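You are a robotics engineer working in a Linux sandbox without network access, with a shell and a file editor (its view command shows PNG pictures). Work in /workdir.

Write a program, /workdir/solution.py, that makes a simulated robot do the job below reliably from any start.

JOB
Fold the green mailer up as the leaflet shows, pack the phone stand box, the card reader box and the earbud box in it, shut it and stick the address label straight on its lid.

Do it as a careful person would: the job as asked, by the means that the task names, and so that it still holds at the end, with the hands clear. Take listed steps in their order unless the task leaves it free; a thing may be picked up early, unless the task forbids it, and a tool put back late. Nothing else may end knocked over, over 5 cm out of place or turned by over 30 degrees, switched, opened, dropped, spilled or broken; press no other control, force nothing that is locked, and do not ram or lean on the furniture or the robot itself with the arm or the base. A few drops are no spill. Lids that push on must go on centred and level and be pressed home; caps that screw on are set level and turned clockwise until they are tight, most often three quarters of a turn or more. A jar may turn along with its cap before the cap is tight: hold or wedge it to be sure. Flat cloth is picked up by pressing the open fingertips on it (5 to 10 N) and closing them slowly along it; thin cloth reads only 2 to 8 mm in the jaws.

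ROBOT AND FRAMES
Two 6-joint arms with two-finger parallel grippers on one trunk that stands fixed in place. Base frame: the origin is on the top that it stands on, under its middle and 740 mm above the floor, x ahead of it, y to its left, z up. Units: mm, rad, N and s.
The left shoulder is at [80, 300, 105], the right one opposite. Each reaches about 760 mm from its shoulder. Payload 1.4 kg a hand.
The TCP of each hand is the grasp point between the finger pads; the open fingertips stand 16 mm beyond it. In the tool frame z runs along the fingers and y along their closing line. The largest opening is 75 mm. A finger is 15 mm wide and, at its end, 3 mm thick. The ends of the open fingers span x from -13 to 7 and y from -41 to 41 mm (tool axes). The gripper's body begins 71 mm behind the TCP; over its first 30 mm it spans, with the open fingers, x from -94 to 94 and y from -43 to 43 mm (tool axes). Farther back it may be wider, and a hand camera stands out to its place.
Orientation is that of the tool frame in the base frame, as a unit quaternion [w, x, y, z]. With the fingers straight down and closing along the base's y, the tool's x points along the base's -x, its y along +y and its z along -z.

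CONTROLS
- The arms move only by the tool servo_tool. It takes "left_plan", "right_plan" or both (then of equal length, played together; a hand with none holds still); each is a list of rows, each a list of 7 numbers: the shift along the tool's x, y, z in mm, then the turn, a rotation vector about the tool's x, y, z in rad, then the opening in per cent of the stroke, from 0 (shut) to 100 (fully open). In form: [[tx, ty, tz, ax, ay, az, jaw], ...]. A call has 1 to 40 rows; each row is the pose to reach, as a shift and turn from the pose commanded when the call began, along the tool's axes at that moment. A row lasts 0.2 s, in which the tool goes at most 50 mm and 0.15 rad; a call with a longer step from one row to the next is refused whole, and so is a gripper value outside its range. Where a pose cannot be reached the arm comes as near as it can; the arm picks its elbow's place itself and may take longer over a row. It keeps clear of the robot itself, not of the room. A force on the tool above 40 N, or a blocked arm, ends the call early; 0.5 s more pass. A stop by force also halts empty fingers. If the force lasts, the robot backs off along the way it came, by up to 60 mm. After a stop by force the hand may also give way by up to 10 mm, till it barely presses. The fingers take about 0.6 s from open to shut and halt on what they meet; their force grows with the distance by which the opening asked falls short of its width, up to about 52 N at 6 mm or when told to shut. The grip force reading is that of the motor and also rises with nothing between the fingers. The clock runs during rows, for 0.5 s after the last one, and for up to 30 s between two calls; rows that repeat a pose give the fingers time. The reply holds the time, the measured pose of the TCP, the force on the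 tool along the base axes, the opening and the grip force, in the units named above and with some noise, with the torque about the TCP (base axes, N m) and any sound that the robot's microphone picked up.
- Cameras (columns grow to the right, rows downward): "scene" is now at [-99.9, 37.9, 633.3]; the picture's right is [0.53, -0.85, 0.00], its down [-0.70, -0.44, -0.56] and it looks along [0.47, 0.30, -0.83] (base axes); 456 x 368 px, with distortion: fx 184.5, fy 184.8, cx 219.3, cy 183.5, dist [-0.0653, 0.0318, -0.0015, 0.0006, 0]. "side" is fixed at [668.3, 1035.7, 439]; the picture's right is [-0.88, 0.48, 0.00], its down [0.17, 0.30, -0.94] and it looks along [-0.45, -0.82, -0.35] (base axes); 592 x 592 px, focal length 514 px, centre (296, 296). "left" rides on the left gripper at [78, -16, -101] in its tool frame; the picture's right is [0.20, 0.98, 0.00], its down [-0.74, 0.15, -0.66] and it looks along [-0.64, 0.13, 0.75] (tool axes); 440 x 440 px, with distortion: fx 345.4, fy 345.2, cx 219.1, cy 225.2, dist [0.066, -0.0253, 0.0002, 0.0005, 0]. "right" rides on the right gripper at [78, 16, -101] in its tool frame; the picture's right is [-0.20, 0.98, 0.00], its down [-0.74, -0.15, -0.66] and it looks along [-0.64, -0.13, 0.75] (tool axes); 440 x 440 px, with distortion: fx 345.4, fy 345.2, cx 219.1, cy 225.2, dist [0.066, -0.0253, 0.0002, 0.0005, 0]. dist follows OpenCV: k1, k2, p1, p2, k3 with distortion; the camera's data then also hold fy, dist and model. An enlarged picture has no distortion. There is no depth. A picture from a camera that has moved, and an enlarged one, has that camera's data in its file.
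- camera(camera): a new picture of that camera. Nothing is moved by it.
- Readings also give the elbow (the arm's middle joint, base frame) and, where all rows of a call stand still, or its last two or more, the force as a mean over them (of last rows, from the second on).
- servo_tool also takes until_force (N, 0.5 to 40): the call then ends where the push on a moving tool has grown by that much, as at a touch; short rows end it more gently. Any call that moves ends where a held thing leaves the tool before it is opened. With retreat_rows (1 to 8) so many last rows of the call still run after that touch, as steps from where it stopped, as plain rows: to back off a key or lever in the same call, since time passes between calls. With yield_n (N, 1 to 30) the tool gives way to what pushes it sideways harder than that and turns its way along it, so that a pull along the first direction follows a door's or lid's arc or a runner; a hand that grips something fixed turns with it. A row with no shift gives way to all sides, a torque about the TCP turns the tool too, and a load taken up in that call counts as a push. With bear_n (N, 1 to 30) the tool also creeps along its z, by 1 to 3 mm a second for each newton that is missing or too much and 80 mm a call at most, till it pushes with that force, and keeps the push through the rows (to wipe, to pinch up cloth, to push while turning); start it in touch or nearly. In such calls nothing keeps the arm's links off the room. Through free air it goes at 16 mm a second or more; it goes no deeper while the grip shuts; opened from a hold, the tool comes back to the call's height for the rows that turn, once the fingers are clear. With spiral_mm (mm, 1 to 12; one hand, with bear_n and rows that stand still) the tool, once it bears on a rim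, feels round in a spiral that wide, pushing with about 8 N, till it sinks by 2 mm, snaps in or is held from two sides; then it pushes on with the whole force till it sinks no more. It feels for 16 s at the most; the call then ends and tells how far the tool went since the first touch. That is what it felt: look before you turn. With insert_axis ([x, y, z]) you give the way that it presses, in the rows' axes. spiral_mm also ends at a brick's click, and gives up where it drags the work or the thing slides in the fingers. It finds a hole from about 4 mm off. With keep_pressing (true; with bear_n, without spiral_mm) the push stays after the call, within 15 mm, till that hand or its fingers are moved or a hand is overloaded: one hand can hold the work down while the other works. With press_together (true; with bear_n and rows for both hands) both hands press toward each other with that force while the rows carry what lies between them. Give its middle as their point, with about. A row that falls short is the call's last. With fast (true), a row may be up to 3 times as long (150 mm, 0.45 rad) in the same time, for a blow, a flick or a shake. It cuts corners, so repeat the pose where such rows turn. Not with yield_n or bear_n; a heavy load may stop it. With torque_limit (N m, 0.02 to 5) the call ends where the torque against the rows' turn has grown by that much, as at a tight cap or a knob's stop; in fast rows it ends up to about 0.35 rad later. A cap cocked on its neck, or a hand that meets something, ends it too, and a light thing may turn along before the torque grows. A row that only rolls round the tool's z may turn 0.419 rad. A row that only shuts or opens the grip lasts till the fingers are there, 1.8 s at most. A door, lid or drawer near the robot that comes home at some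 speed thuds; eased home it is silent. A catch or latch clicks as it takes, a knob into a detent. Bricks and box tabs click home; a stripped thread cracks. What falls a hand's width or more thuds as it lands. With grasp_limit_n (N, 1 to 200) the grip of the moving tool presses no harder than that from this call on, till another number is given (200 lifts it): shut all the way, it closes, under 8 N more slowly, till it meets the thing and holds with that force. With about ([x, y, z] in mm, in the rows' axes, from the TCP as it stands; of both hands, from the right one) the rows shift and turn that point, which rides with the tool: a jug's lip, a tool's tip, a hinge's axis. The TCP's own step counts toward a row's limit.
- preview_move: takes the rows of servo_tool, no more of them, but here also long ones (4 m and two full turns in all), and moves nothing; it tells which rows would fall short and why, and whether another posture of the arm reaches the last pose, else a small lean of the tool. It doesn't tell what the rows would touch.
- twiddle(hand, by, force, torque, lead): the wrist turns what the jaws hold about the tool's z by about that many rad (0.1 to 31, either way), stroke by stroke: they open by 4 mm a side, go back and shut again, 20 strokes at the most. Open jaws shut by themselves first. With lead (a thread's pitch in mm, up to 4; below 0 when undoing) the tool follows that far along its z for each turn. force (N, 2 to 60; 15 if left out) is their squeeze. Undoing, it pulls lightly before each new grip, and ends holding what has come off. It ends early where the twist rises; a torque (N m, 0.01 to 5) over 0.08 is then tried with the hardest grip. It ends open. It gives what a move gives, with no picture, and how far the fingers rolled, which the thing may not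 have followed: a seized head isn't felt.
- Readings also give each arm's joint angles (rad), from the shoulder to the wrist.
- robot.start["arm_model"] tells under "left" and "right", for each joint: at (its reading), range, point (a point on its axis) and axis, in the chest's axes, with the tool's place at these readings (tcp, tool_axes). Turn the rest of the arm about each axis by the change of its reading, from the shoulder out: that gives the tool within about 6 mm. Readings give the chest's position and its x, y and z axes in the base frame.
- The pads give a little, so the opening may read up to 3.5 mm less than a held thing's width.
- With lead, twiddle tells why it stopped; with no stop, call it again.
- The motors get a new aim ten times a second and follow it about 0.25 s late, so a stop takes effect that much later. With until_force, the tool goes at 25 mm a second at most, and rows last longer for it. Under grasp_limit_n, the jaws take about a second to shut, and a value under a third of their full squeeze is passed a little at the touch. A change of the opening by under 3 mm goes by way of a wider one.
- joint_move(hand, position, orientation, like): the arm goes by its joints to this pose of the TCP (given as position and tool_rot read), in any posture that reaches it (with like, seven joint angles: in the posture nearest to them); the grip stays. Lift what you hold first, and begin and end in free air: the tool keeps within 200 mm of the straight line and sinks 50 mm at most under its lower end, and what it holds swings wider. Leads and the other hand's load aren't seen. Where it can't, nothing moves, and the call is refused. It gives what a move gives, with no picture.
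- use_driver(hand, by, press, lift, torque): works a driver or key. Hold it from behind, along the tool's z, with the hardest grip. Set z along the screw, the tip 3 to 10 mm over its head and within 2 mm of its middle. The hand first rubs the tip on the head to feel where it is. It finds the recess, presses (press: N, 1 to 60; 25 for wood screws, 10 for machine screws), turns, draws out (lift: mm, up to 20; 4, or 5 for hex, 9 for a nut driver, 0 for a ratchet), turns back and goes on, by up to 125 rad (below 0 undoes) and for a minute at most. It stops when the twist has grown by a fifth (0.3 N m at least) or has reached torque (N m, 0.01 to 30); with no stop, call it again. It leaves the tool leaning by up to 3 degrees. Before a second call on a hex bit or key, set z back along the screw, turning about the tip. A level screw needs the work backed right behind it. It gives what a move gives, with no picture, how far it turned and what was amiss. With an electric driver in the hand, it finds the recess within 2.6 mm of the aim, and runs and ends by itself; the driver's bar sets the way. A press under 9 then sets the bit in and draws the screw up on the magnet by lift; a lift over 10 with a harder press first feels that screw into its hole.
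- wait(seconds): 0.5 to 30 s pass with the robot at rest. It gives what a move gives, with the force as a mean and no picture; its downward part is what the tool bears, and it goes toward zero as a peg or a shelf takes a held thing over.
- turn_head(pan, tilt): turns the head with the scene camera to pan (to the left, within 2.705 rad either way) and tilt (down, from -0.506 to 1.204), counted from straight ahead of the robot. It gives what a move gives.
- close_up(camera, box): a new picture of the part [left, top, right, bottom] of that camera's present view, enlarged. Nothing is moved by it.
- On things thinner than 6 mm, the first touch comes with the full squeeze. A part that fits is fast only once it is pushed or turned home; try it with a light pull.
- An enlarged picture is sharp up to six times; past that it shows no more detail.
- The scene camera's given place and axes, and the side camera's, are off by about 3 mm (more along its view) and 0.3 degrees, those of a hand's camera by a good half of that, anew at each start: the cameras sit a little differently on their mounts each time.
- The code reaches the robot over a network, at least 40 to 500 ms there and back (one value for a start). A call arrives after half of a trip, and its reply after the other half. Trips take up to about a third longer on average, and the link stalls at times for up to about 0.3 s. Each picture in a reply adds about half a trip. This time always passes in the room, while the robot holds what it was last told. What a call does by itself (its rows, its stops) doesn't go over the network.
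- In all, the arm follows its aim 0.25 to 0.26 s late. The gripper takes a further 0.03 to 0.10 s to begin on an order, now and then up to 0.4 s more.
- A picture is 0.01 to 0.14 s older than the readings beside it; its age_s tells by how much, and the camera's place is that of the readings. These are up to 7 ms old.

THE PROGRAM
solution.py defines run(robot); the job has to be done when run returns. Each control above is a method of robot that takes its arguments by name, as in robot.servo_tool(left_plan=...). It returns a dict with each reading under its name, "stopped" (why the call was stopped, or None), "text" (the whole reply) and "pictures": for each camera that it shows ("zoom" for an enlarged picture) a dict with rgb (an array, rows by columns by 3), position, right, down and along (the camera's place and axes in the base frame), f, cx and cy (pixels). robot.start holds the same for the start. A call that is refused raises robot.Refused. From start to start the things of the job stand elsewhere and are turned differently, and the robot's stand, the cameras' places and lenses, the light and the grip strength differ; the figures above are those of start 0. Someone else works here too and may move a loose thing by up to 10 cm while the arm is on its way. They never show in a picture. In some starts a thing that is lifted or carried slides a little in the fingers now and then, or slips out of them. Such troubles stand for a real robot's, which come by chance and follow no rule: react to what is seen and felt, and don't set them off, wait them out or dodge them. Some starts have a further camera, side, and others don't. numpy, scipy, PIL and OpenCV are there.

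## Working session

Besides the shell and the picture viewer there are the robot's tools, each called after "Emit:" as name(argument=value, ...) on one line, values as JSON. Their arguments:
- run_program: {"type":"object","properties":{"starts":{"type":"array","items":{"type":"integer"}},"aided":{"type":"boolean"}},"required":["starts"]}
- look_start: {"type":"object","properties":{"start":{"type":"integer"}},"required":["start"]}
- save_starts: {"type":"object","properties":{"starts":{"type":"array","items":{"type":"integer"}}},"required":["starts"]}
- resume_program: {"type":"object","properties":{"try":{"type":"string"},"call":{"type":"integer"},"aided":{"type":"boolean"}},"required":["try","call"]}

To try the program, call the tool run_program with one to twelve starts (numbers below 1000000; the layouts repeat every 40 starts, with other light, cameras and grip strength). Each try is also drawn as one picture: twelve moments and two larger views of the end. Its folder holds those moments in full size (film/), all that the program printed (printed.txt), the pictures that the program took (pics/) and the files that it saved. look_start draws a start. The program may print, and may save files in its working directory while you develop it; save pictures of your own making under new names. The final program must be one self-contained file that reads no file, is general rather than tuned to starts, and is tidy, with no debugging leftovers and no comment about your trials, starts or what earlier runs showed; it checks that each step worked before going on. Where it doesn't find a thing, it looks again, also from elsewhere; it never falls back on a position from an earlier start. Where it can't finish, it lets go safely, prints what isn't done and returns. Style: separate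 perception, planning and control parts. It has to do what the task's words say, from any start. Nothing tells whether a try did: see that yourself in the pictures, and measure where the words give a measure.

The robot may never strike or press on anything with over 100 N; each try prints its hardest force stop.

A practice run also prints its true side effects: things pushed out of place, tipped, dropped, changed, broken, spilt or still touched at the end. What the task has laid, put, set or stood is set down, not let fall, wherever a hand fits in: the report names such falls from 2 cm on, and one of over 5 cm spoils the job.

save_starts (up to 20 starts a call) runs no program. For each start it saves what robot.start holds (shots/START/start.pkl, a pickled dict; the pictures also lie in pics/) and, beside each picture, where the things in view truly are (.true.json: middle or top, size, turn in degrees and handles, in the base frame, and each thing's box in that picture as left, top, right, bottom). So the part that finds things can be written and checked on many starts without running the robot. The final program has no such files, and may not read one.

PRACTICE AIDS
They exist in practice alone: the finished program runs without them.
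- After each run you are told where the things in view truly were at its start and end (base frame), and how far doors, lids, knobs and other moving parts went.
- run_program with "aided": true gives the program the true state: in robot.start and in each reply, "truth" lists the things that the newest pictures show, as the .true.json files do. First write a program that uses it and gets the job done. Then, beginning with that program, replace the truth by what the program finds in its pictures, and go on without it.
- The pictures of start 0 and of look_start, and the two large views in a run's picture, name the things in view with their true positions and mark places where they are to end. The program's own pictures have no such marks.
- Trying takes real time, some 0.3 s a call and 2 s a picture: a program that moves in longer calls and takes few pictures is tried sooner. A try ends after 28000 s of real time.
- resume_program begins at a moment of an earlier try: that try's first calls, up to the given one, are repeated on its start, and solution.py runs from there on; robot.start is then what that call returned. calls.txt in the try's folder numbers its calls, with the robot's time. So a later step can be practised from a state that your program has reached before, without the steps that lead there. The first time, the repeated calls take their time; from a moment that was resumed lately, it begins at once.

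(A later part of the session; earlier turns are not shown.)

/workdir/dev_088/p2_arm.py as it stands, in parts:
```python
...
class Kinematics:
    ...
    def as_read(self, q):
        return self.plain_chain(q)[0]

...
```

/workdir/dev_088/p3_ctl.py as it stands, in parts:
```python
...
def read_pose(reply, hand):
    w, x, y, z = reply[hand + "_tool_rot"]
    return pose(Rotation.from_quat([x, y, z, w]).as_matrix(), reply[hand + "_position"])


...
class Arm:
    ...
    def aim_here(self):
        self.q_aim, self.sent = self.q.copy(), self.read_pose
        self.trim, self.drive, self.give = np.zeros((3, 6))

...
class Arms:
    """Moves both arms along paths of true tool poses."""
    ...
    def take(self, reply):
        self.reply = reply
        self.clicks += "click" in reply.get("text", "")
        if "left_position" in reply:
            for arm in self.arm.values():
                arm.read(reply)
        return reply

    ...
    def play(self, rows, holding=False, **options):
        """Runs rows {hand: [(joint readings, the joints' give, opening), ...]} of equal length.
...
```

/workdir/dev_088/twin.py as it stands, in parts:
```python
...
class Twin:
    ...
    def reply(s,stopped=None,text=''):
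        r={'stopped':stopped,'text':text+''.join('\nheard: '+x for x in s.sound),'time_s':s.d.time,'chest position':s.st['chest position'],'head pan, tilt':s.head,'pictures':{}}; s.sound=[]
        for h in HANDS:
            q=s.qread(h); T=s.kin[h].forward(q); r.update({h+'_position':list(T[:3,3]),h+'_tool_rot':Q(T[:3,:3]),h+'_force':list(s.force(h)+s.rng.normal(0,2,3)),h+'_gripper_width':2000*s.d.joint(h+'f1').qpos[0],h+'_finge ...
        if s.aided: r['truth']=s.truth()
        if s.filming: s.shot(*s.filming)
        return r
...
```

```bash
cd /workdir; sed -n 158,302p dev/p6_work.py; grep -n "def find_box" -B2 -A42 dev/p7_eyes.py
```

```text
    def come_free(self):
        """After trouble: lets go of the mailer where it is and draws the hands back along their fingers."""
        self.let_go()
        hand, self.carrier = self.carrier, None
        if hand:
            self.arms.move({hand: [Goal(opening=45)]}, hold=3, grasp_limit_n=200)
        for hand in HANDS:
            arm = self.arms[hand]
            if arm.tip[2] < 75:
                self.arms.move({hand: [Goal(shift(-60 * arm.aim[:3, 2]) @ arm.aim)]}, step=12)

    def try_step(self, hand, goals, **options):
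        """Moves the working hand; the holding hand leans against its push. Returns None, or why the move ended early."""
        paths = {hand: goals}
        if self.holder:
            paths[self.holder] = [Goal(force=-EZ * self.holding - 0.5 * goal.force * [1, 1, 0]) for goal in goals]
        return self.arms.move(paths, **options)

    def step(self, hand, goals, **options):
        self.check(self.try_step(hand, goals, **options))

    def follow(self, hand, stations, most=18.0):
        """Goes along stations, pushing as hard as it takes where they say so. Returns that force and what it lacks, mm."""
        arm, effort, lag = self.arms[hand], 0.0, 0.0
        for station in stations:
            if station.push is None:
                effort = 0.0
                self.step(hand, [self.goal(station)], step=12 if station.touch and station.tag != "near" else 25)
                if station.tag == "near":
                    self.glance(hand)
                    self.step(hand, [self.goal(station)])
                    self.arms.settle([hand])
                self.trace(hand, station, effort, 0)
                continue
            push, effort = self.room.place[:3, :3] @ station.push, max(effort, 3.0 * bool(station.grip and station.push[2] > 0.2))
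            for _ in range(4 if station is stations[-1] else 2):
                goal = self.goal(station, effort * push)
                self.step(hand, [goal], step=10)
                lag = (apply(goal.pose, station.spot) - apply(arm.pose, station.spot)) @ push
                self.trace(hand, station, effort, lag)
                if abs(lag) > 1:
                    effort = np.clip(effort + 0.9 * lag / max(push @ arm.softness(station.spot) @ push, 0.8), 0, most)
                if abs(lag) < (1.5 if station is stations[-1] else 6):
                    break
        return effort, lag

    def trace(self, hand, station, effort, lag):
        pass

    def press(self, hand, T, force, spot=(1, 0, TIP)):
        """Sets the tool down at about a pose and presses there. Gives the pose at the height that it was found."""
        self.step(hand, [Goal(shift(4 * EZ) @ T), Goal(shift(-5 * EZ) @ T)], step=4, hold=1)
        height = (apply(self.arms[hand].pose, spot) - apply(T, spot))[2]
        self.trace(hand, Station(T[None], 0, {}, spot=spot, tag="feel"), force, height)
        T = shift(height * EZ) @ T
        self.step(hand, [Goal(T, force=-force * t * EZ, spot=spot) for t in (0.6, 1)])
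        return T

    def transfer(self, plan, name):
        """Carries a box from where the hand's camera finds it. Gives the pose in which it was set down."""
        hand, arm = plan.hand, self.arms[plan.hand]
        above, take, lifted, over, near, put, off = plan.stations
        place = self.room.place
        self.prepare(plan)
        source, box = self.find_again(hand, name) @ place, self.room.things[name]
        held, solids = inv(source @ take.pose), self.room.solids(self.angles)
        del solids[name]
        ends = arm.kin.solve(np.array([source @ lifted.pose, place @ over.pose]))[0]
        way = self.way(hand, *ends, [box.size[1]] * 2, solids, [self.balls(other(hand))], apply(held, box.corners))
        if not way:
            raise Trouble(f"there is no free way for the {name}")

        def still_held():
            if arm.opening < box.size[1] - 5:
                raise Trouble(f"the {name} slipped from the hand")

        self.step(hand, [Goal(shift(22 * EZ) @ source @ take.pose)])
        self.arms.settle([hand], tolerance=2)
        self.step(hand, [Goal(source @ take.pose)], step=12)
        self.step(hand, [Goal(opening=0)], hold=2, grasp_limit_n=35)
        if abs(arm.opening - box.size[1]) > 5:
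            self.step(hand, [Goal(opening=take.opening), Goal(source @ above.pose)], grasp_limit_n=200)
            raise Trouble(f"the {name} was missed")
        self.arms.move({hand: [Goal(source @ lifted.pose)]})
        still_held()
        self.arms.play({hand: way})
        still_held()
        self.arms.move({hand: [Goal(place @ over.pose), Goal(place @ near.pose)]}, step=20)
        still_held()
        self.arms.settle([hand])
        self.arms.move({hand: [Goal(place @ put.pose)]}, step=10)
        self.step(hand, [Goal(opening=put.opening)], hold=1, grasp_limit_n=200)
        self.step(hand, [Goal(place @ off.pose)], step=15)
        return place @ put.pose @ held @ box.pose

    def find_again(self, hand, name):
        """Finds a box with a hand's camera. Gives how it lies moved from where it was thought to be."""
        was = flat_pose(*self.eyes.belief[name])
        found = self.eyes.find_box(self.eyes.hand_view(hand), name)
        self.refresh()
        now = flat_pose(*self.eyes.belief[name])
        if not found or np.dot(gap(was, now), (1, 60)) > 30:
            raise Trouble(f"the {name} is not where it was")
        return now @ inv(was)

    def draw_along(self, hand, poses, force):
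        """Presses the fingertips on a thing at the first of some poses and draws it along the others."""
        self.step(hand, [Goal(shift(12 * EZ) @ poses[0])])
        self.arms.settle([hand], tolerance=2)
        found, pull = self.press(hand, poses[0], force) @ inv(poses[0]), 3 * unit((poses[-1] - poses[0])[:3, 3])
        self.step(hand, [Goal(found @ T, force=pull - force * EZ) for T in poses[1:]], step=12, hold=1)
        self.step(hand, [Goal(found @ poses[-1]), Goal(shift(25 * EZ) @ found @ poses[-1])], step=12)

    def drag(self, plan, name):
        """Draws a box along with the fingertips on its top."""
        _, *along, off = plan.stations
        self.prepare(plan)
        start = shift(apply(self.find_again(plan.hand, name), self.room.things[name].middle) - self.room.things[name].middle) @ self.room.place
        self.draw_along(plan.hand, [start @ each.pose for each in along], 7)
        self.eyes.belief.put(name, [*off.things[name].pose[:2, 3], yaw_of(off.things[name].pose)], [12, 12, 0.3])

    def drag_blank(self, plan):
        self.prepare(plan)
        self.draw_along(plan.hand, [self.goal(each).pose for each in plan.stations[1:-1]], 7)
        self.expect(place=plan.stations[-1].place, slip=12)

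    def take_wall(self, plan):
        """Grips the front wall, which stands it upright."""
        hand, (above, astride, grip) = plan.hand, plan.stations[:3]
        self.prepare(Plan(0, hand, plan.stations))
        self.glance(hand)
        self.take_hold(hand, astride, grip, "front wall")

    def free_wall(self, plan, grip, off, above):
        self.step(plan.hand, [self.goal(grip, opening=8), self.goal(off)], step=2)
        self.step(plan.hand, [self.goal(above)])
        self.carrier = None

    def carry(self, hand, stations):
        self.step(hand, [self.goal(s, opening=0) for s in stations], step=14, turn=0.06, holding=True)
        self.trace(hand, stations[-1], 0, 0)

    def slide(self, plan):
        """Moves the mailer by its front wall."""
        self.take_wall(plan)
262-        return good
263-
264:    def find_box(self, view, name):
265-        """Looks for a box anywhere in a picture; one from the head is enlarged for it."""
266-        shape, known = SHAPES[name], name in self.belief
267-        for xy in search_box(view, shape, self.belief[name] if known else None)[:3]:
268-            if shape is LABEL and feeder_side(view, xy, best_yaw(view, shape, xy))[1] < 0.5:
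269-                continue
270-            close = self.head_view(np.r_[xy, shape.foot], 0.5 * shape.size[0] + 50) if view.source == "scene" else view
271-            xy = [*search_box(close, shape, xy), xy][0]
272-            yaw, was = best_yaw(close, shape, xy), self.belief[name][2] if known else 0.0
273-            yaw = was + wrap(yaw - was, np.pi / 2 if shape.size[0] == shape.size[1] else np.pi)
274-            before = copy.deepcopy(self.belief)
275-            self.belief.put(name, [*xy, feeder_side(close, xy, yaw)[0] if shape is LABEL else yaw], [12, 12, 0.2])
276-            if self.fit(close, name, rough=shape is not LABEL):
277-                return True
278-            self.recall(before)
279-        return False
280-
281-    def sees_top(self, view, name, T):
282-        """Whether most of a box's top, in some pose, shows the box's colour."""
283-        shape = SHAPES[name]
284-        x, y = np.meshgrid(*[np.linspace(-0.4, 0.4, 9) * size for size in shape.size[:2]])
285-        uv = view.project(apply(T, np.stack([x, y, 0 * x + shape.size[2]], -1)))
286-        shown = view.sample(view.colour(shape.colour), uv)[view.clear(uv)]
287-        return len(shown) > 10 and np.mean(shown > 0.05) > 0.4
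288-
289-    def find_blank(self, view):
290-        place, share = search_mailer(view)
291-        if share < 0.3:
292-            return False
293-        self.belief.put("mailer", np.r_[place, np.zeros(len(CARD_SHAPE.creases))], np.r_[10, 10, 0.06, np.full(len(CARD_SHAPE.creases), 0.1)])
294-        self.ground = Ground(view, self.place)
295-        self.ground.add(view)
296-        return self.fit(self.head_view(apply(self.place, (-60, 0, 0)), 240), "mailer")
297-
298-    def track(self, view, worked=()):
299-        """Fits the mailer to a picture. Panels that are not where they were thought to be are sought all round their creases.
300-
301-        So are those just worked on, if the picture does not show them. A mailer that fits nowhere near is sought farther off."""
302-        self.belief.blur("mailer", [0.5, 0.5, 0.003], slice(3))
303-        before = copy.deepcopy(self.belief)
304-        good = self.fit(view, "mailer")
305-        for part, name in enumerate(CARD_SHAPE.creases, 1):
306-            met = self.belief.met[self.belief.sought == part]
```

```bash
cd /workdir; grep -H "out of reach" runs/088_*/log.txt | sed 's/runs.088_start//; s/.log.txt//; s/ hand out of reach, approached as far as the arm can//; s/(1 is at the shoulder)//g' | cut -c1-200; cat dev/p2_arm.py
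```

```text
100:raise_side: left: row 9 (row 9: the arm can't take that pose from this posture; short by 7.0 mm and 0.017 rad)
100:shut_lid: left: row 23 (row 23: joint 4 at its end ; short by 6.0 mm and 0.017 rad)
101:stand_back: right: row 12 (row 12: the arm would meet the other arm; short by 8.0 mm and 0.017 rad)
101:lock_side: right: row 20 (row 20: the arm can't take that pose from this posture; short by 18.0 mm and 0.052 rad)
101:turn_wing: right: row 16 (row 16: the arm can't take that pose from this posture; short by 19.0 mm and 0.052 rad)
104:pack: right: row 31 (row 31: joint 5 at its end ; short by 16.0 mm and 0.052 rad)
108:stand_back: right: row 7 (row 7: the arm would meet the other arm; short by 5.0 mm and 0.0 rad)
109:stand_back: right: row 37 (row 37: the arm would meet the robot's body; short by 4.0 mm and 0.017 rad)
109:stand_back: right: row 1 (row 1: the arm would meet the robot's body; short by 15.0 mm and 0.087 rad)
109:stand_back: right: row 1 (row 1: the arm would meet the robot's body; short by 5.0 mm and 0.105 rad)
109:stand_back: right: row 1 (row 1: the arm would meet the robot's body; short by 28.0 mm and 0.105 rad)
116:turn_wing: right: row 4 (row 4: the arm can't take that pose from this posture; short by 11.0 mm and 0.017 rad)
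95:stand_back: right: row 6 (row 6: the arm would meet the robot's body; short by 4.0 mm and 0.017 rad)
95:shut_lid: right: row 1 (row 1: joint 4 at its end ; short by 7.0 mm and 0.035 rad)
95:shut_lid: right: row 8 (row 8: joint 4 at its end ; short by 14.0 mm and 0.052 rad)
95:shut_lid: right: row 2 (row 2: joint 4 at its end ; short by 14.0 mm and 0.052 rad)
97:stand_back: left: row 8 (row 8: the arm would meet the robot's body; short by 6.0 mm and 0.035 rad)
98:pack: left: row 31 (row 31: joint 4 at its end ; short by 7.0 mm and 0.035 rad)


# ----------------------------------------------------------------------------
# The arms' model. Joint vectors and poses may be stacked along leading axes.
# ----------------------------------------------------------------------------

JOINTS = [0, 1, 3, 4, 5, 6]
TIP = 16.0
FULL = 75.0
STIFFNESS = np.array([250, 450, 450, 25, 25, 20.0])  # N m for each rad that a joint is held off its aim
# Sections of a finger, from its tip back: z, least x, thickness.
FINGER = np.array([(TIP, -5, 3), (-5, -24, 7), (-30, -46, 16), (-42, -61, 21), (-54, -94, 25), (-66, -94, 25)])


def finger_points(opening, side):
    """Corner points of one finger in the tool frame, section by section."""
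    return np.array([[(x, side * (opening / 2 + t), z) for x in (back, 7) for t in (0, thick)] for z, back, thick in FINGER])


class Kinematics:
    """The chain as the readings give it, and the errors by which the true arm departs from it."""

    UPPER, FORE, CRANK, WRIST, HAND, ASIDE = 264.0, 245.0, 60.0, 74.0, 166.2, 44.0
    # Spread of: joint offsets, sag per N m, play with the last turn, play with gravity, camera shift and turn,
    # base shift and tilt, and of what is left over, which holds only near one posture.
    SPREAD = np.concatenate([[.013, .013, .016, .045, .03, .045], [1e-5, .002, .002, .012, .015, .01], [.002] * 6,
                             [1e-5, 1e-5, 1e-5, .005, .004, .006], [1.5] * 3, [.003] * 3, [2] * 3, [.008, .012], [.0015] * 3, [.003] * 3])
    LOCAL = slice(35, None)

    def __init__(self, model, chest):
        self.rest = np.array(model["at"])[JOINTS]
        self.low, self.high = np.array(model["range"])[JOINTS].T
        self.base = np.array([*(np.array(model["point"][0]) + chest)[:2], model["point"][1][2] + chest[2]])
        self.side = np.sign(self.base[1])
        self.adopt(np.zeros(len(self.SPREAD)))

    def adopt(self, errors):
        self.errors, self.frame = errors, self.frame_for(errors)

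    def frame_for(self, errors):
        """How the whole arm is displaced: so that the joints' offsets leave the tool about where it is read at rest."""
        ends = self.as_read(self.rest + np.outer((0, 1), errors[:6]))[:, :3, 3]
        return shift(errors[30:33] + ends[0] - ends[1]) @ turn_about(self.base, [*errors[33:35], 0])

    def chain(self, q):
        """The true tool's pose, and each joint's place and axis."""
        T, places, turns = self.plain_chain(q)
        return self.frame @ T, apply(self.frame, places), turns @ self.frame[:3, :3].T

    def as_read(self, q):
        return self.plain_chain(q)[0]

    def plain_chain(self, q):
        q = np.asarray(q, float)
        a, b, c, d, e, f = np.moveaxis(q[..., None], -2, 0)
        out = np.cos(a) * EX - self.side * np.sin(a) * EY
        across = np.cross(EZ, out)

        def along(angle):
            return np.sin(angle) * out + np.cos(angle) * EZ

        under = along(b + c + d + np.pi / 2)
        shoulder = self.base + 20 * out
        elbow = shoulder + self.UPPER * along(b)
        wrist = elbow + self.FORE * along(b + c) - self.CRANK * along(b + c + np.pi / 2)
        centre = wrist + self.WRIST * along(b + c + d)
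        z = np.sin(e) * along(b + c + d) - self.side * np.cos(e) * across
        x = np.cos(f) * under - self.side * np.sin(f) * np.cross(z, under)
        T = np.zeros(q.shape[:-1] + (4, 4))
        T[..., :3, :] = np.stack([x, np.cross(z, x), z, centre + self.HAND * z + self.ASIDE * x], -1)
        T[..., 3, 3] = 1
        places = np.stack([self.base + 0 * out, shoulder, elbow, wrist, centre, centre], -2)
        return T, places, np.stack([0 * out - self.side * EZ, across, across, across, -self.side * under, -self.side * z], -2)

    def forward(self, q):
        return self.chain(q)[0]

    def solve(self, T):
        """The true joint angles that give a tool pose, and by how many mm it lies beyond reach."""
        T = inv(self.frame) @ T
        x, z = T[..., :3, 0], T[..., :3, 2]
        centre = T[..., :3, 3] - self.HAND * z - self.ASIDE * x - self.base
        heading = np.arctan2(centre[..., 1], centre[..., 0])
        out = np.stack([np.cos(heading), np.sin(heading), 0 * heading], -1)
        pitch = np.arctan2(dot(z, out), z[..., 2]) % (2 * np.pi)
        under = np.cos(pitch)[..., None] * out - np.sin(pitch)[..., None] * EZ
        r = dot(centre, out) - 20 - self.WRIST * np.sin(pitch)
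        h = centre[..., 2] - self.WRIST * np.cos(pitch)
        fore, span = np.hypot(self.FORE, self.CRANK), np.hypot(r, h)
        bend = np.arccos(np.clip((span ** 2 - self.UPPER ** 2 - fore ** 2) / (2 * self.UPPER * fore), -1, 1))
        b = np.arctan2(r, h) - np.arctan2(fore * np.sin(bend), self.UPPER + fore * np.cos(bend))
        c = bend + np.arctan2(self.CRANK, self.FORE)
        e = np.arccos(np.clip(-self.side * dot(z, np.cross(EZ, out)), -1, 1))
        f = np.arctan2(-self.side * dot(x, np.cross(z, under)), dot(x, under))
        return np.stack([-self.side * heading, b, c, pitch - b - c, e, f], -1), span - self.UPPER - fore

    def levers(self, q, spot):
        """How a spot of the tool moves with each joint, mm for each rad."""
        T, places, turns = self.chain(q)
        return np.cross(turns, (T[..., :3, :] @ np.r_[spot, 1])[..., None, :] - places)

    def yielding(self, q, force, spot):
        """How far the soft joints give when a spot of the tool exerts a force."""
        return self.levers(q, spot) @ force / 1000 / STIFFNESS

    def gravity(self, q):
        """Rough torque of the arm's weight on each joint, N m."""
        T, places, turns = self.plain_chain(q)
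        masses = np.array([0, 1.2, 1.0, 0.45, 0.35, 0.7])
        centres = places.copy()
        centres[..., 1:3, :] = (places[..., 1:3, :] + places[..., 2:4, :]) / 2
        centres[..., 3, :] = places[..., 4, :]
        centres[..., 5, :] = T[..., :3, :] @ np.array([-38, 0, -90, 1])
        beyond = np.cumsum(masses[::-1])[::-1, None]
        lever = np.cumsum((centres * masses[:, None])[..., ::-1, :], -2)[..., ::-1, :] - beyond * places
        return 9.81e-3 * (turns[..., 1] * lever[..., 0] - turns[..., 0] * lever[..., 1])

    def departure(self, q, heading=0.0, errors=None):
        """True joint angles less the read ones; heading tells which way each joint last turned."""
        e = self.errors if errors is None else errors
        load = self.gravity(q)
        return e[:6] + e[6:12] * load + e[12:18] * heading + e[18:24] * np.tanh(load / 0.03) + e[self.LOCAL]

    def true_pose(self, q, heading=0.0):
        return self.forward(q + self.departure(q, heading))

    def inverse(self, T):
        """The joint readings that put the true tool at T, or as near as the joints' ranges allow."""
        true = self.solve(T)[0]
        return np.clip(true - self.departure(true - self.errors[:6]), self.low, self.high)

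    def slack(self, T):
        """How far a pose lies within the joints' ranges and the arm's reach, rad."""
        true, beyond = self.solve(T)
        q = true - self.errors[:6]
        return np.minimum(np.minimum(q - self.low, self.high - q).min(-1), -(beyond + 8) / 100)
```

```bash
cd /workdir; cat dev/vv.py | head -30; ls runs/088_start98/pics | tail -30 | tr '\n' ' '; echo; awk '/DONE turn_wing_wing-/{f=1} f' runs/088_start108/log.txt | grep -v "^   see" | cut -c1-150 | head -30
```

```text
"""vv.py cols size run_start:num ... -> m.png (with believed outline if o)"""
from lib2 import *
cols,size=int(sys.argv[1]),int(sys.argv[2]); ims=[]
for a in sys.argv[3:]:
    d,n=a.split(':'); r,s=d.split('_'); v,b0,sp,b1,ta,ok,tr=undump(f'/workdir/runs/{r}_start{s}/v%03d.pkl'%int(n.rstrip('o')))
    im=np.ascontiguousarray((255*(v.rgb[:,:,::-1]/255.)**0.7).astype(np.uint8))
    if n[-1]=='o':
        for k,T in CARD_SHAPE.poses(b1).items():
            o=PANELS[k].outline; cv2.polylines(im,[v.project(apply(T,np.c_[o,np.zeros(len(o))])).astype(np.int32)],True,(0,0,255),1)
    im=cv2.resize(im,(size,size),interpolation=cv2.INTER_AREA); cv2.putText(im,a,(3,14),0,.5,(0,255,255),1); ims.append(im)
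while len(ims)%cols: ims.append(0*ims[0])
cv2.imwrite('/workdir/m.png',np.vstack([np.hstack(ims[i:i+cols]) for i in range(0,len(ims),cols)]))
965_scene.json 965_scene.png 966_zoom.json 966_zoom.png 967_zoom.json 967_zoom.png 968_scene.json 968_scene.png 969_zoom.json 969_zoom.png 970_zoom.json 970_zoom.png 971_right.json 971_right.png 972_zoom.json 972_zoom.png 974_right.json 974_right.png 976_scene.json 976_scene.png 977_zoom.json 977_zoom.png 980_left.json 980_left.png 982_zoom.json 982_zoom.png 984_scene.json 984_scene.png 985_zoom.json 985_zoom.png 
DONE turn_wing_wing- call 727 t=1492 cpu=104 [302.   1.] 0 front=93 back=84 tuck=4 fe+=90 be+=90 outer+=89 top+=88 inner+=92 wing+=98 fe-=90 be-=90 ou
   phone stand box believed [ 349. -351.   -1.] true (array([ 347., -347.,    9.]), 180.0, 0)
   phone stand box believed [ 375. -376.   -0.] true (array([ 372., -373.,    9.]), -180.0, 0)
   phone stand box believed [ 348. -351.    0.] true (array([ 347., -348.,    9.]), -180.0, 0)
   phone stand box believed [ 373. -377.   -0.] true (array([ 373., -373.,    9.]), 180.0, 0)
   phone stand box believed [ 350. -351.   -1.] true (array([ 350., -348.,    9.]), 180.0, 0)
pack: no way to do it was found
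  at call 816
   phone stand box believed [ 349. -348.   -0.] true (array([ 350., -348.,    9.]), 180.0, 0)
   phone stand box believed [ 368. -375.   -0.] true (array([ 369., -372.,    9.]), -180.0, 0)
   phone stand box believed [ 348. -351.   -0.] true (array([ 348., -347.,    9.]), 180.0, 0)
   phone stand box believed [ 374. -376.    0.] true (array([ 375., -372.,    9.]), -179.0, 0)
   phone stand box believed [ 351. -351.   -0.] true (array([ 352., -347.,    9.]), 180.0, 0)
   phone stand box believed [ 373. -376.    0.] true (array([ 375., -372.,    9.]), -179.0, 0)
pack: no way to do it was found
  at call 920
   phone stand box believed [ 374. -372.    0.] true (array([ 375., -372.,    9.]), -179.0, 0)
   phone stand box believed [ 352. -351.   -0.] true (array([ 353., -347.,    9.]), -180.0, 0)
   phone stand box believed [ 379. -377.    0.] true (array([ 380., -372.,    9.]), -180.0, 0)
   phone stand box believed [ 349. -351.   -0.] true (array([ 351., -348.,    9.]), -180.0, 0)
   phone stand box believed [ 376. -376.    0.] true (array([ 378., -371.,    9.]), -179.0, 0)
   phone stand box believed [ 349. -351.   -0.] true (array([ 352., -347.,    9.]), -180.0, 0)
pack: no way to do it was found
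  at call 1020
   phone stand box believed [ 351. -348.   -0.] true (array([ 352., -347.,    9.]), -180.0, 0)
   phone stand box believed [ 374. -377.   -0.] true (array([ 377., -372.,    9.]), -180.0, 0)
   phone stand box believed [ 344. -350.   -0.] true (array([ 349., -346.,    9.]), -180.0, 0)
   phone stand box believed [ 374. -351.    1.] true (array([ 378., -347.,    9.]), -179.0, 0)
   phone stand box believed [ 350. -377.   -0.] true (array([ 354., -373.,    9.]), -180.0, 0)
   phone stand box believed [ 375. -351.   -0.] true (array([ 379., -347.,    9.]), -180.0, 0)
```

```bash
cd /workdir; awk '/DONE pack_earbud/{f=1} f' runs/088_start104/log.txt | cut -c1-190 | sed 's/top[+-]=[0-9]* //g; s/inner[+-]=[0-9]* *//g' | head -64
```

```text
DONE pack_earbud call 812 t=1573 cpu=90 [282.   5.] -140 front=89 back=85 lid=-2 tuck=3 fe+=90 be+=90 outer+=89 wing+=96 fe-=91 be-=90 outer-=89 wing-=96
PLAN left 0.8 b87 d30 -> b113 d20 hold [ 6. -0.]b-152 d40
   see130 right True 58/81 err [-1  5] -0.2 t0 0.6s
  feel 3.0
  down [ 9  4 62] e [ 3  4 -1] f0 l0.0 w0.0 g44 [-2 -1  3] M[3 4] y0 t0 
   see131 left False 14/29 err [-1  5] -0.2 t0 0.4s
   see132 scene True 201/231 err [-1  5] -0.0 t0 0.1s
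  astride [-84 -72 211] e [ 1 -3 -6] f0 l0.0 w44.3 g0 [ 1 -3 -4] M[3 4] y0 t0 top-=81
  grip [-86 -70 212] e [-1 -1 -4] f0 l0.0 w2.0 g58 [ 2 -1  1] M[3 4] y0 t0 top-=81
  bend [-52 -67 182] e [ 2  1 -1] f0 l0.0 w2.0 g57 [0 3 3] M[5 4] y-2 t0 tuck=104 top-=81
  bend [-59 -70 204] e [ 2 -1 -3] f0 l0.0 w2.0 g57 [ 0  1 -1] M[6 4] y-1 t0 tuck=53 top-=81
   see133 left True 20/35 err [2 7] 1.2 t0 0.5s
   see134 scene True 174/221 err [-1  5] 0.1 t0 0.1s
DONE crease_tuck call 831 t=1624 cpu=92 [279.   3.] -141 front=89 back=83 lid=2 tuck=50 fe+=90 be+=90 outer+=89 wing+=96 fe-=91 be-=90 outer-=89 wing-=96
   label believed [192. 538. -88.] true (array([193., 537.,  75.]), 92.0, 0)
   see135 left True 42/63 err [0 5] 0.1 t0 0.9s
   see136 scene True 127/156 err [1 1] 0.3 t0 0.1s
  astride [61 -6 26] e [ 0 -6 -2] f0 l0.0 w29.8 g0 [0 0 1] M[1 0] y-0 t0 
  grip [61 -4 23] e [ 0 -4 -5] f0 l0.0 w2.2 g57 [-2 -8  0] M[0 0] y-0 t0 
  slide [-73  58  23] e [-134   58   -5] f0 l0.0 w1.9 g58 [-1  6  1] M[-43   3] y29 t1 
   see137 left True 57/65 err [ 2 -2] -0.1 t0 0.1s
   see138 scene True 129/157 err [ 2 -1] -0.3 t0 0.4s
PLAN right 0.4 b77 d57 -> b96 d58 hold [-67.  -0.]b0 d40
   see139 left True 20/20 err [ 2 -1] -0.2 t0 0.1s
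   see140 scene True 77/100 err [2 0] -0.2 t0 0.4s
  stop [-71   4  23] e [-4  3 -3] f0 l0.0 w0.1 g44 [-3  4  0] M[-2  0] y0 t0 back=84 outer-=90 
   see141 right True 34/48 err [2 0] -0.3 t0 0.1s
   see142 scene True 64/80 err [2 0] -0.3 t0 0.3s
  near [-70   1 237] e [1 1 6] f0 l0.0 w73.9 g0 [-1  5  5] M[-2 -1] y0 t0 be-=90 outer-=90 
  bend [-62   3 224] e [-4  3  6] f0 l0.0 w73.9 g0 [0 5 4] M[-2 -1] y0 t0 be-=90 outer-=90 
  bend [-29   2 208] e [-6  2  5] f0 l0.0 w73.9 g0 [-1 -5 -4] M[-2 -1] y0 t0 back=85 lid=7 tuck=65 be-=90 
  bend [ -2   2 191] e [-5  2  7] f0 l0.0 w65.7 g0 [-2 -2  3] M[-2 -1] y0 t0 back=89 lid=9 tuck=80 be-=90 
  bend [ 13   2 172] e [-2  2  8] f0 l0.0 w55.7 g0 [-1 -2  5] M[-2 -1] y0 t0 back=91 lid=14 tuck=96 be-=90 
  bend [ 21   5 156] e [ 0  5 10] f0 l0.0 w43.6 g2 [ 0 -3  5] M[-2 -1] y0 t0 back=91 lid=25 tuck=101 be-=90 outer-=90 
  bend [ 40   6 133] e [ 4  6 10] f0 l0.0 w42.0 g1 [-3 -5 -1] M[-2 -1] y0 t0 back=91 lid=40 tuck=101 be-=90 
  bend [ 50   7 112] e [ 7  7 11] f0 l0.0 w38.0 g2 [-2 -4  0] M[-2 -1] y0 t0 back=91 lid=52 tuck=102 be-=90 
  bend [55  8 96] e [ 8  8 12] f0 l0.0 w40.6 g1 [-5 -6  0] M[-7  0] y1 t0 back=91 lid=60 tuck=94 be-=90 
  bend [58  8 80] e [ 9  8 11] f0 l0.0 w40.6 g2 [-4 -4 -1] M[-7  0] y1 t0 back=91 lid=68 tuck=93 be-=90 top-=81
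  free [ 19   7 108] e [ 3  7 12] f0 l0.0 w57.8 g1 [4 4 2] M[-7  0] y1 t0 back=91 lid=65 tuck=74 be-=90 
  free [ 16   5 105] e [-1  5 12] f0 l0.0 w69.6 g0 [2 6 3] M[-5 -1] y1 t0 back=91 lid=66 tuck=61 be-=90 
  free [20  5 94] e [ 1  5 11] f0 l0.0 w69.6 g1 [2 5 3] M[-4  0] y0 t0 back=91 lid=73 tuck=61 be-=90 top-=80
  shut [25  3 78] e [4 3 5] f0 l0.0 w69.6 g1 [-2  0  2] M[-4  0] y0 t0 back=91 lid=85 tuck=60 be-=90 top-=80
shut_lid: the lid did not stay shut
  at call 886
   see143 scene True 148/176 err [2 1] 0.1 t0 0.4s
   see144 scene True 142/170 err [2 1] 0.2 t0 1.2s
   label believed [194. 541. -88.] true (array([193., 537.,  75.]), 92.0, 0)
PLAN right 0.4 b131 d32 -> b95 d50 hold [-67.  -0.]b0 d40
   see145 left True 19/27 err [2 1] 0.2 t0 0.3s
   see146 scene True 120/161 err [2 0] 0.2 t0 0.4s
  stop [-71   3  23] e [-4  2 -3] f0 l0.0 w0.1 g44 [-3  3  1] M[-2 -1] y-0 t0 lid=53 be-=90 outer-=90 
   see147 right True 31/46 err [2 0] 0.2 t0 0.4s
   see148 scene True 135/157 err [2 0] 0.2 t0 0.1s
  near [ 86   4 156] e [ 4  4 13] f0 l0.0 w71.5 g0 [-3 -3 -3] M[-2 -1] y-0 t0 lid=53 be-=90 outer-=90 
  bend [ 79   5 137] e [ 5  5 10] f0 l0.0 w71.5 g0 [8 4 2] M[-2 -1] y-0 t0 lid=53 be-=90 outer-=90 
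  bend [ 78   5 127] e [ 6  5 10] f0 l0.0 w71.5 g0 [7 5 2] M[-2 -1] y-0 t0 lid=53 tuck=60 be-=90 
  bend [ 74   6 117] e [ 8  6 10] f0 l0.0 w66.7 g1 [8 5 1] M[-2  0] y-0 t0 tuck=66 be-=90 
  bend [ 67   5 109] e [10  5  9] f0 l0.0 w55.4 g0 [9 3 2] M[-6  0] y-0 t0 tuck=71 be-=90 
  bend [ 58   6 108] e [ 9  6 10] f0 l0.0 w43.8 g0 [-1 -1  0] M[-7 -1] y-0 t0 lid=67 tuck=63 be-=90 
  bend [ 58   7 109] e [11  7 11] f0 l0.0 w41.7 g1 [-4 -5 -1] M[-7 -1] y-0 t0 lid=66 tuck=64 be-=90 
  bend [ 57   7 108] e [12  7 11] f0 l0.0 w40.8 g1 [-4 -4 -1] M[-7 -1] y-0 t0 lid=66 tuck=66 be-=90 
  bend [61  7 94] e [13  7 10] f0 l0.0 w40.8 g0 [-3 -4 -1] M[-7 -1] y-0 t0 lid=72 tuck=66 be-=90 
  bend [64  7 78] e [15  7  9] f0 l0.0 w40.8 g0 [-3 -4 -1] M[-7 -1] y-0 t0 lid=79 tuck=66 be-=90 top-=80
  free [ 22   6 107] e [ 7  6 10] f0 l0.0 w57.8 g0 [6 5 2] M[-7 -1] y1 t0 lid=68 tuck=66 be-=90 top-=80
```

```bash
cd /workdir; grep -l "joint_move" dev/*.py runs/*/calls.txt 2>/dev/null | head; cat dev/p0_geom.py dev/p1_see.py dev/p2_arm.py dev/p3_ctl.py > solution.py; cat >> solution.py <<'E'

def run(robot):
    A=Arms(robot); a=A['left']; Z=np.zeros(6)
    def go(q,tag):
        why=A.play({'left':[(np.array(q,float),Z,60)]*2}); m=a.kin.as_read(a.q_aim)
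        print(tag,np.round(a.read_pose[:3,3]-m[:3,3],1),np.round(1000*(a.q-a.q_aim)).astype(int),(why or '')[:40])
    Q=[(-1.4,.2,1.2,.9,1.57,0),(0.2,.3,1.1,.8,1.4,.4)]
    for q in Q: go(q,'a')
    for q in Q[:1]: go(q,'a')
    a.aim_here()
    for q in Q[::-1]: go(q,'b')
    T=a.kin.as_read(a.q); x,y,z,w=Rotation.from_matrix(T[:3,:3]).as_quat(); t=A.reply['time_s']; q0=a.q.copy()
    r=A.take(robot.joint_move(hand='left',position=T[:3,3].tolist(),orientation=[w,x,y,z],like=A.reply['left_joint angles']))
    print(r['time_s']-t,np.round(1000*(a.q-q0)),r['text'][:200].replace('\n','|'))
    a.aim_here(); a.sent=T
    for q in Q[::-1]+Q[1:]: go(q,'c')
E
```

```text
dev/lib0.py
runs/005_start0/calls.txt
runs/006_start0/calls.txt
runs/012_start23/calls.txt
```

Emit:
run_program(starts=[0], aided=true)

```text
start 0: the program ran to its end; ended at 67 s after 9 calls; force stops 0; side effects: none; picture: runs/089_start0/film.png
truly, at the start (base frame, mm): green mailer middle [305.0, 333.0, 2.0], turned 73.0 degrees; phone stand box middle [251.0, -45.0, 9.0], turned 80.0 degrees; green mailer inside top [301.0, 335.0, 3.0], turned 73.0 degrees; card reader box middle [118.0, 27.0, 9.0], turned 21.0 degrees; earbud box middle [341.0, -77.0, 10.0], turned 153.0 degrees; address label middle [181.0, 617.0, 75.0], turned 76.0 degrees; green mailer front wall middle [394.0, 306.0, 2.0], turned to 0.0 degrees (shut 90.0, open 0.0); green mailer left front ear middle [356.0, 184.0, 2.0], turned to -0.0 degrees (shut 90.0, open 0.0); green mailer right front ear middle [431.0, 428.0, 2.0], turned to -0.0 degrees (shut 90.0, open 0.0); green mailer left outer wall middle [265.0, 203.0, 2.0], turned to 0.0 degrees (shut 90.0, open 0.0); green mailer right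 outer wall middle [345.0, 463.0, 2.0], turned to 0.0 degrees (shut 90.0, open 0.0); green mailer left wall top middle [254.0, 169.0, 2.0], turned to 0.0 degrees (shut 90.0, open 0.0); green mailer back wall middle [215.0, 361.0, 2.0], turned to -0.0 degrees (shut 90.0, open 0.0); green mailer right wall top middle [355.0, 498.0, 2.0], turned to 0.0 degrees (shut 90.0, open 0.0); green mailer left inner wall middle [244.0, 135.0, 2.0], turned to 0.0 degrees (shut 90.0, open 0.0); green mailer left back ear middle [179.0, 239.0, 2.0], turned to 0.0 degrees (shut 90.0, open 0.0)
truly, at the end (base frame, mm): green mailer middle [305.0, 333.0, 2.0], turned 73.0 degrees; phone stand box middle [251.0, -45.0, 9.0], turned 80.0 degrees; green mailer inside top [301.0, 335.0, 3.0], turned 73.0 degrees; card reader box middle [118.0, 27.0, 9.0], turned 21.0 degrees; earbud box middle [341.0, -77.0, 10.0], turned 153.0 degrees; address label middle [181.0, 617.0, 75.0], turned 76.0 degrees; green mailer left front ear middle [356.0, 184.0, 2.0], turned to -0.0 degrees (shut 90.0, open 0.0); green mailer front wall middle [394.0, 306.0, 2.0], turned to 0.0 degrees (shut 90.0, open 0.0); green mailer left outer wall middle [265.0, 203.0, 2.0], turned to 0.0 degrees (shut 90.0, open 0.0); green mailer left wall top middle [254.0, 169.0, 2.0], turned to 0.0 degrees (shut 90.0, open 0.0); green mailer right front ear middle [431.0, 428.0, 2.0], turned to -0.0 degrees (shut 90.0, open 0.0); green mailer left inner wall middle [244.0, 135.0, 2.0], turned to 0.0 degrees (shut 90.0, open 0.0)
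truly, parts that move: green mailer front wall turns from 90 (shut) to 0 (open) degrees: 0 at the start, 0 to 0 on the way, 0 at the end; green mailer left front ear turns from 90 (shut) to 0 (open) degrees: -0 at the start, -0 to -0 on the way, -0 at the end; green mailer right front ear turns from 90 (shut) to 0 (open) degrees: -0 at the start, -0 to -0 on the way, -0 at the end; green mailer left outer wall turns from 90 (shut) to 0 (open) degrees: 0 at the start, 0 to 0 on the way, 0 at the end; green mailer right outer wall turns from 90 (shut) to 0 (open) degrees: 0 at the start, 0 to 0 on the way, 0 at the end; green mailer left wall top turns from 90 (shut) to 0 (open) degrees: 0 at the start, 0 to 0 on the way, 0 at the end; green mailer back wall turns from 90 (shut) to 0 (open) degrees: -0 at the start, -0 to -0 on the way, -0 at the end; green mailer right wall top turns from 90 (shut) to 0 (open) degrees: 0 at the start, 0 to 0 on the way, 0 at the end
a [-3.8 -0.2 -0.8] [-1  2 -3  8 15 -2] 
a [ 0.1 -0.3  0.9] [ 1  0 -4  1 -2 -2] 
a [-2.7 -0.2 -0.2] [-5 -1 -1  4  1 -2] 
b [-1.4 -4.  -1.7] [8 4 0 5 0 7] 
b [-1.6 -2.3 -0.6] [ 2 -8 10  2 10  0] 
1.0 [0. 2. 0. 0. 0. 0.] time_s: 41.1|left_position: [135.8, 744.4, 270.4]|left_tool_rot: [0.308, -0.589, 0.698, 0.264]|left_force: [1.0, 1.5, -0.1]|left_moment: [0.01, -0.04, -0.06]|left_gripper_width: 60.3|left_finger_force
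c [-0.4 -1.2  0.6] [ 2  2 -6  5  0 -2] 
c [-1.7  0.  -0.9] [-3  1  1  2 -1 -3] 
c [ 0.7 -0.5  1.2] [ -1   5 -11   3  -5  -4]
```

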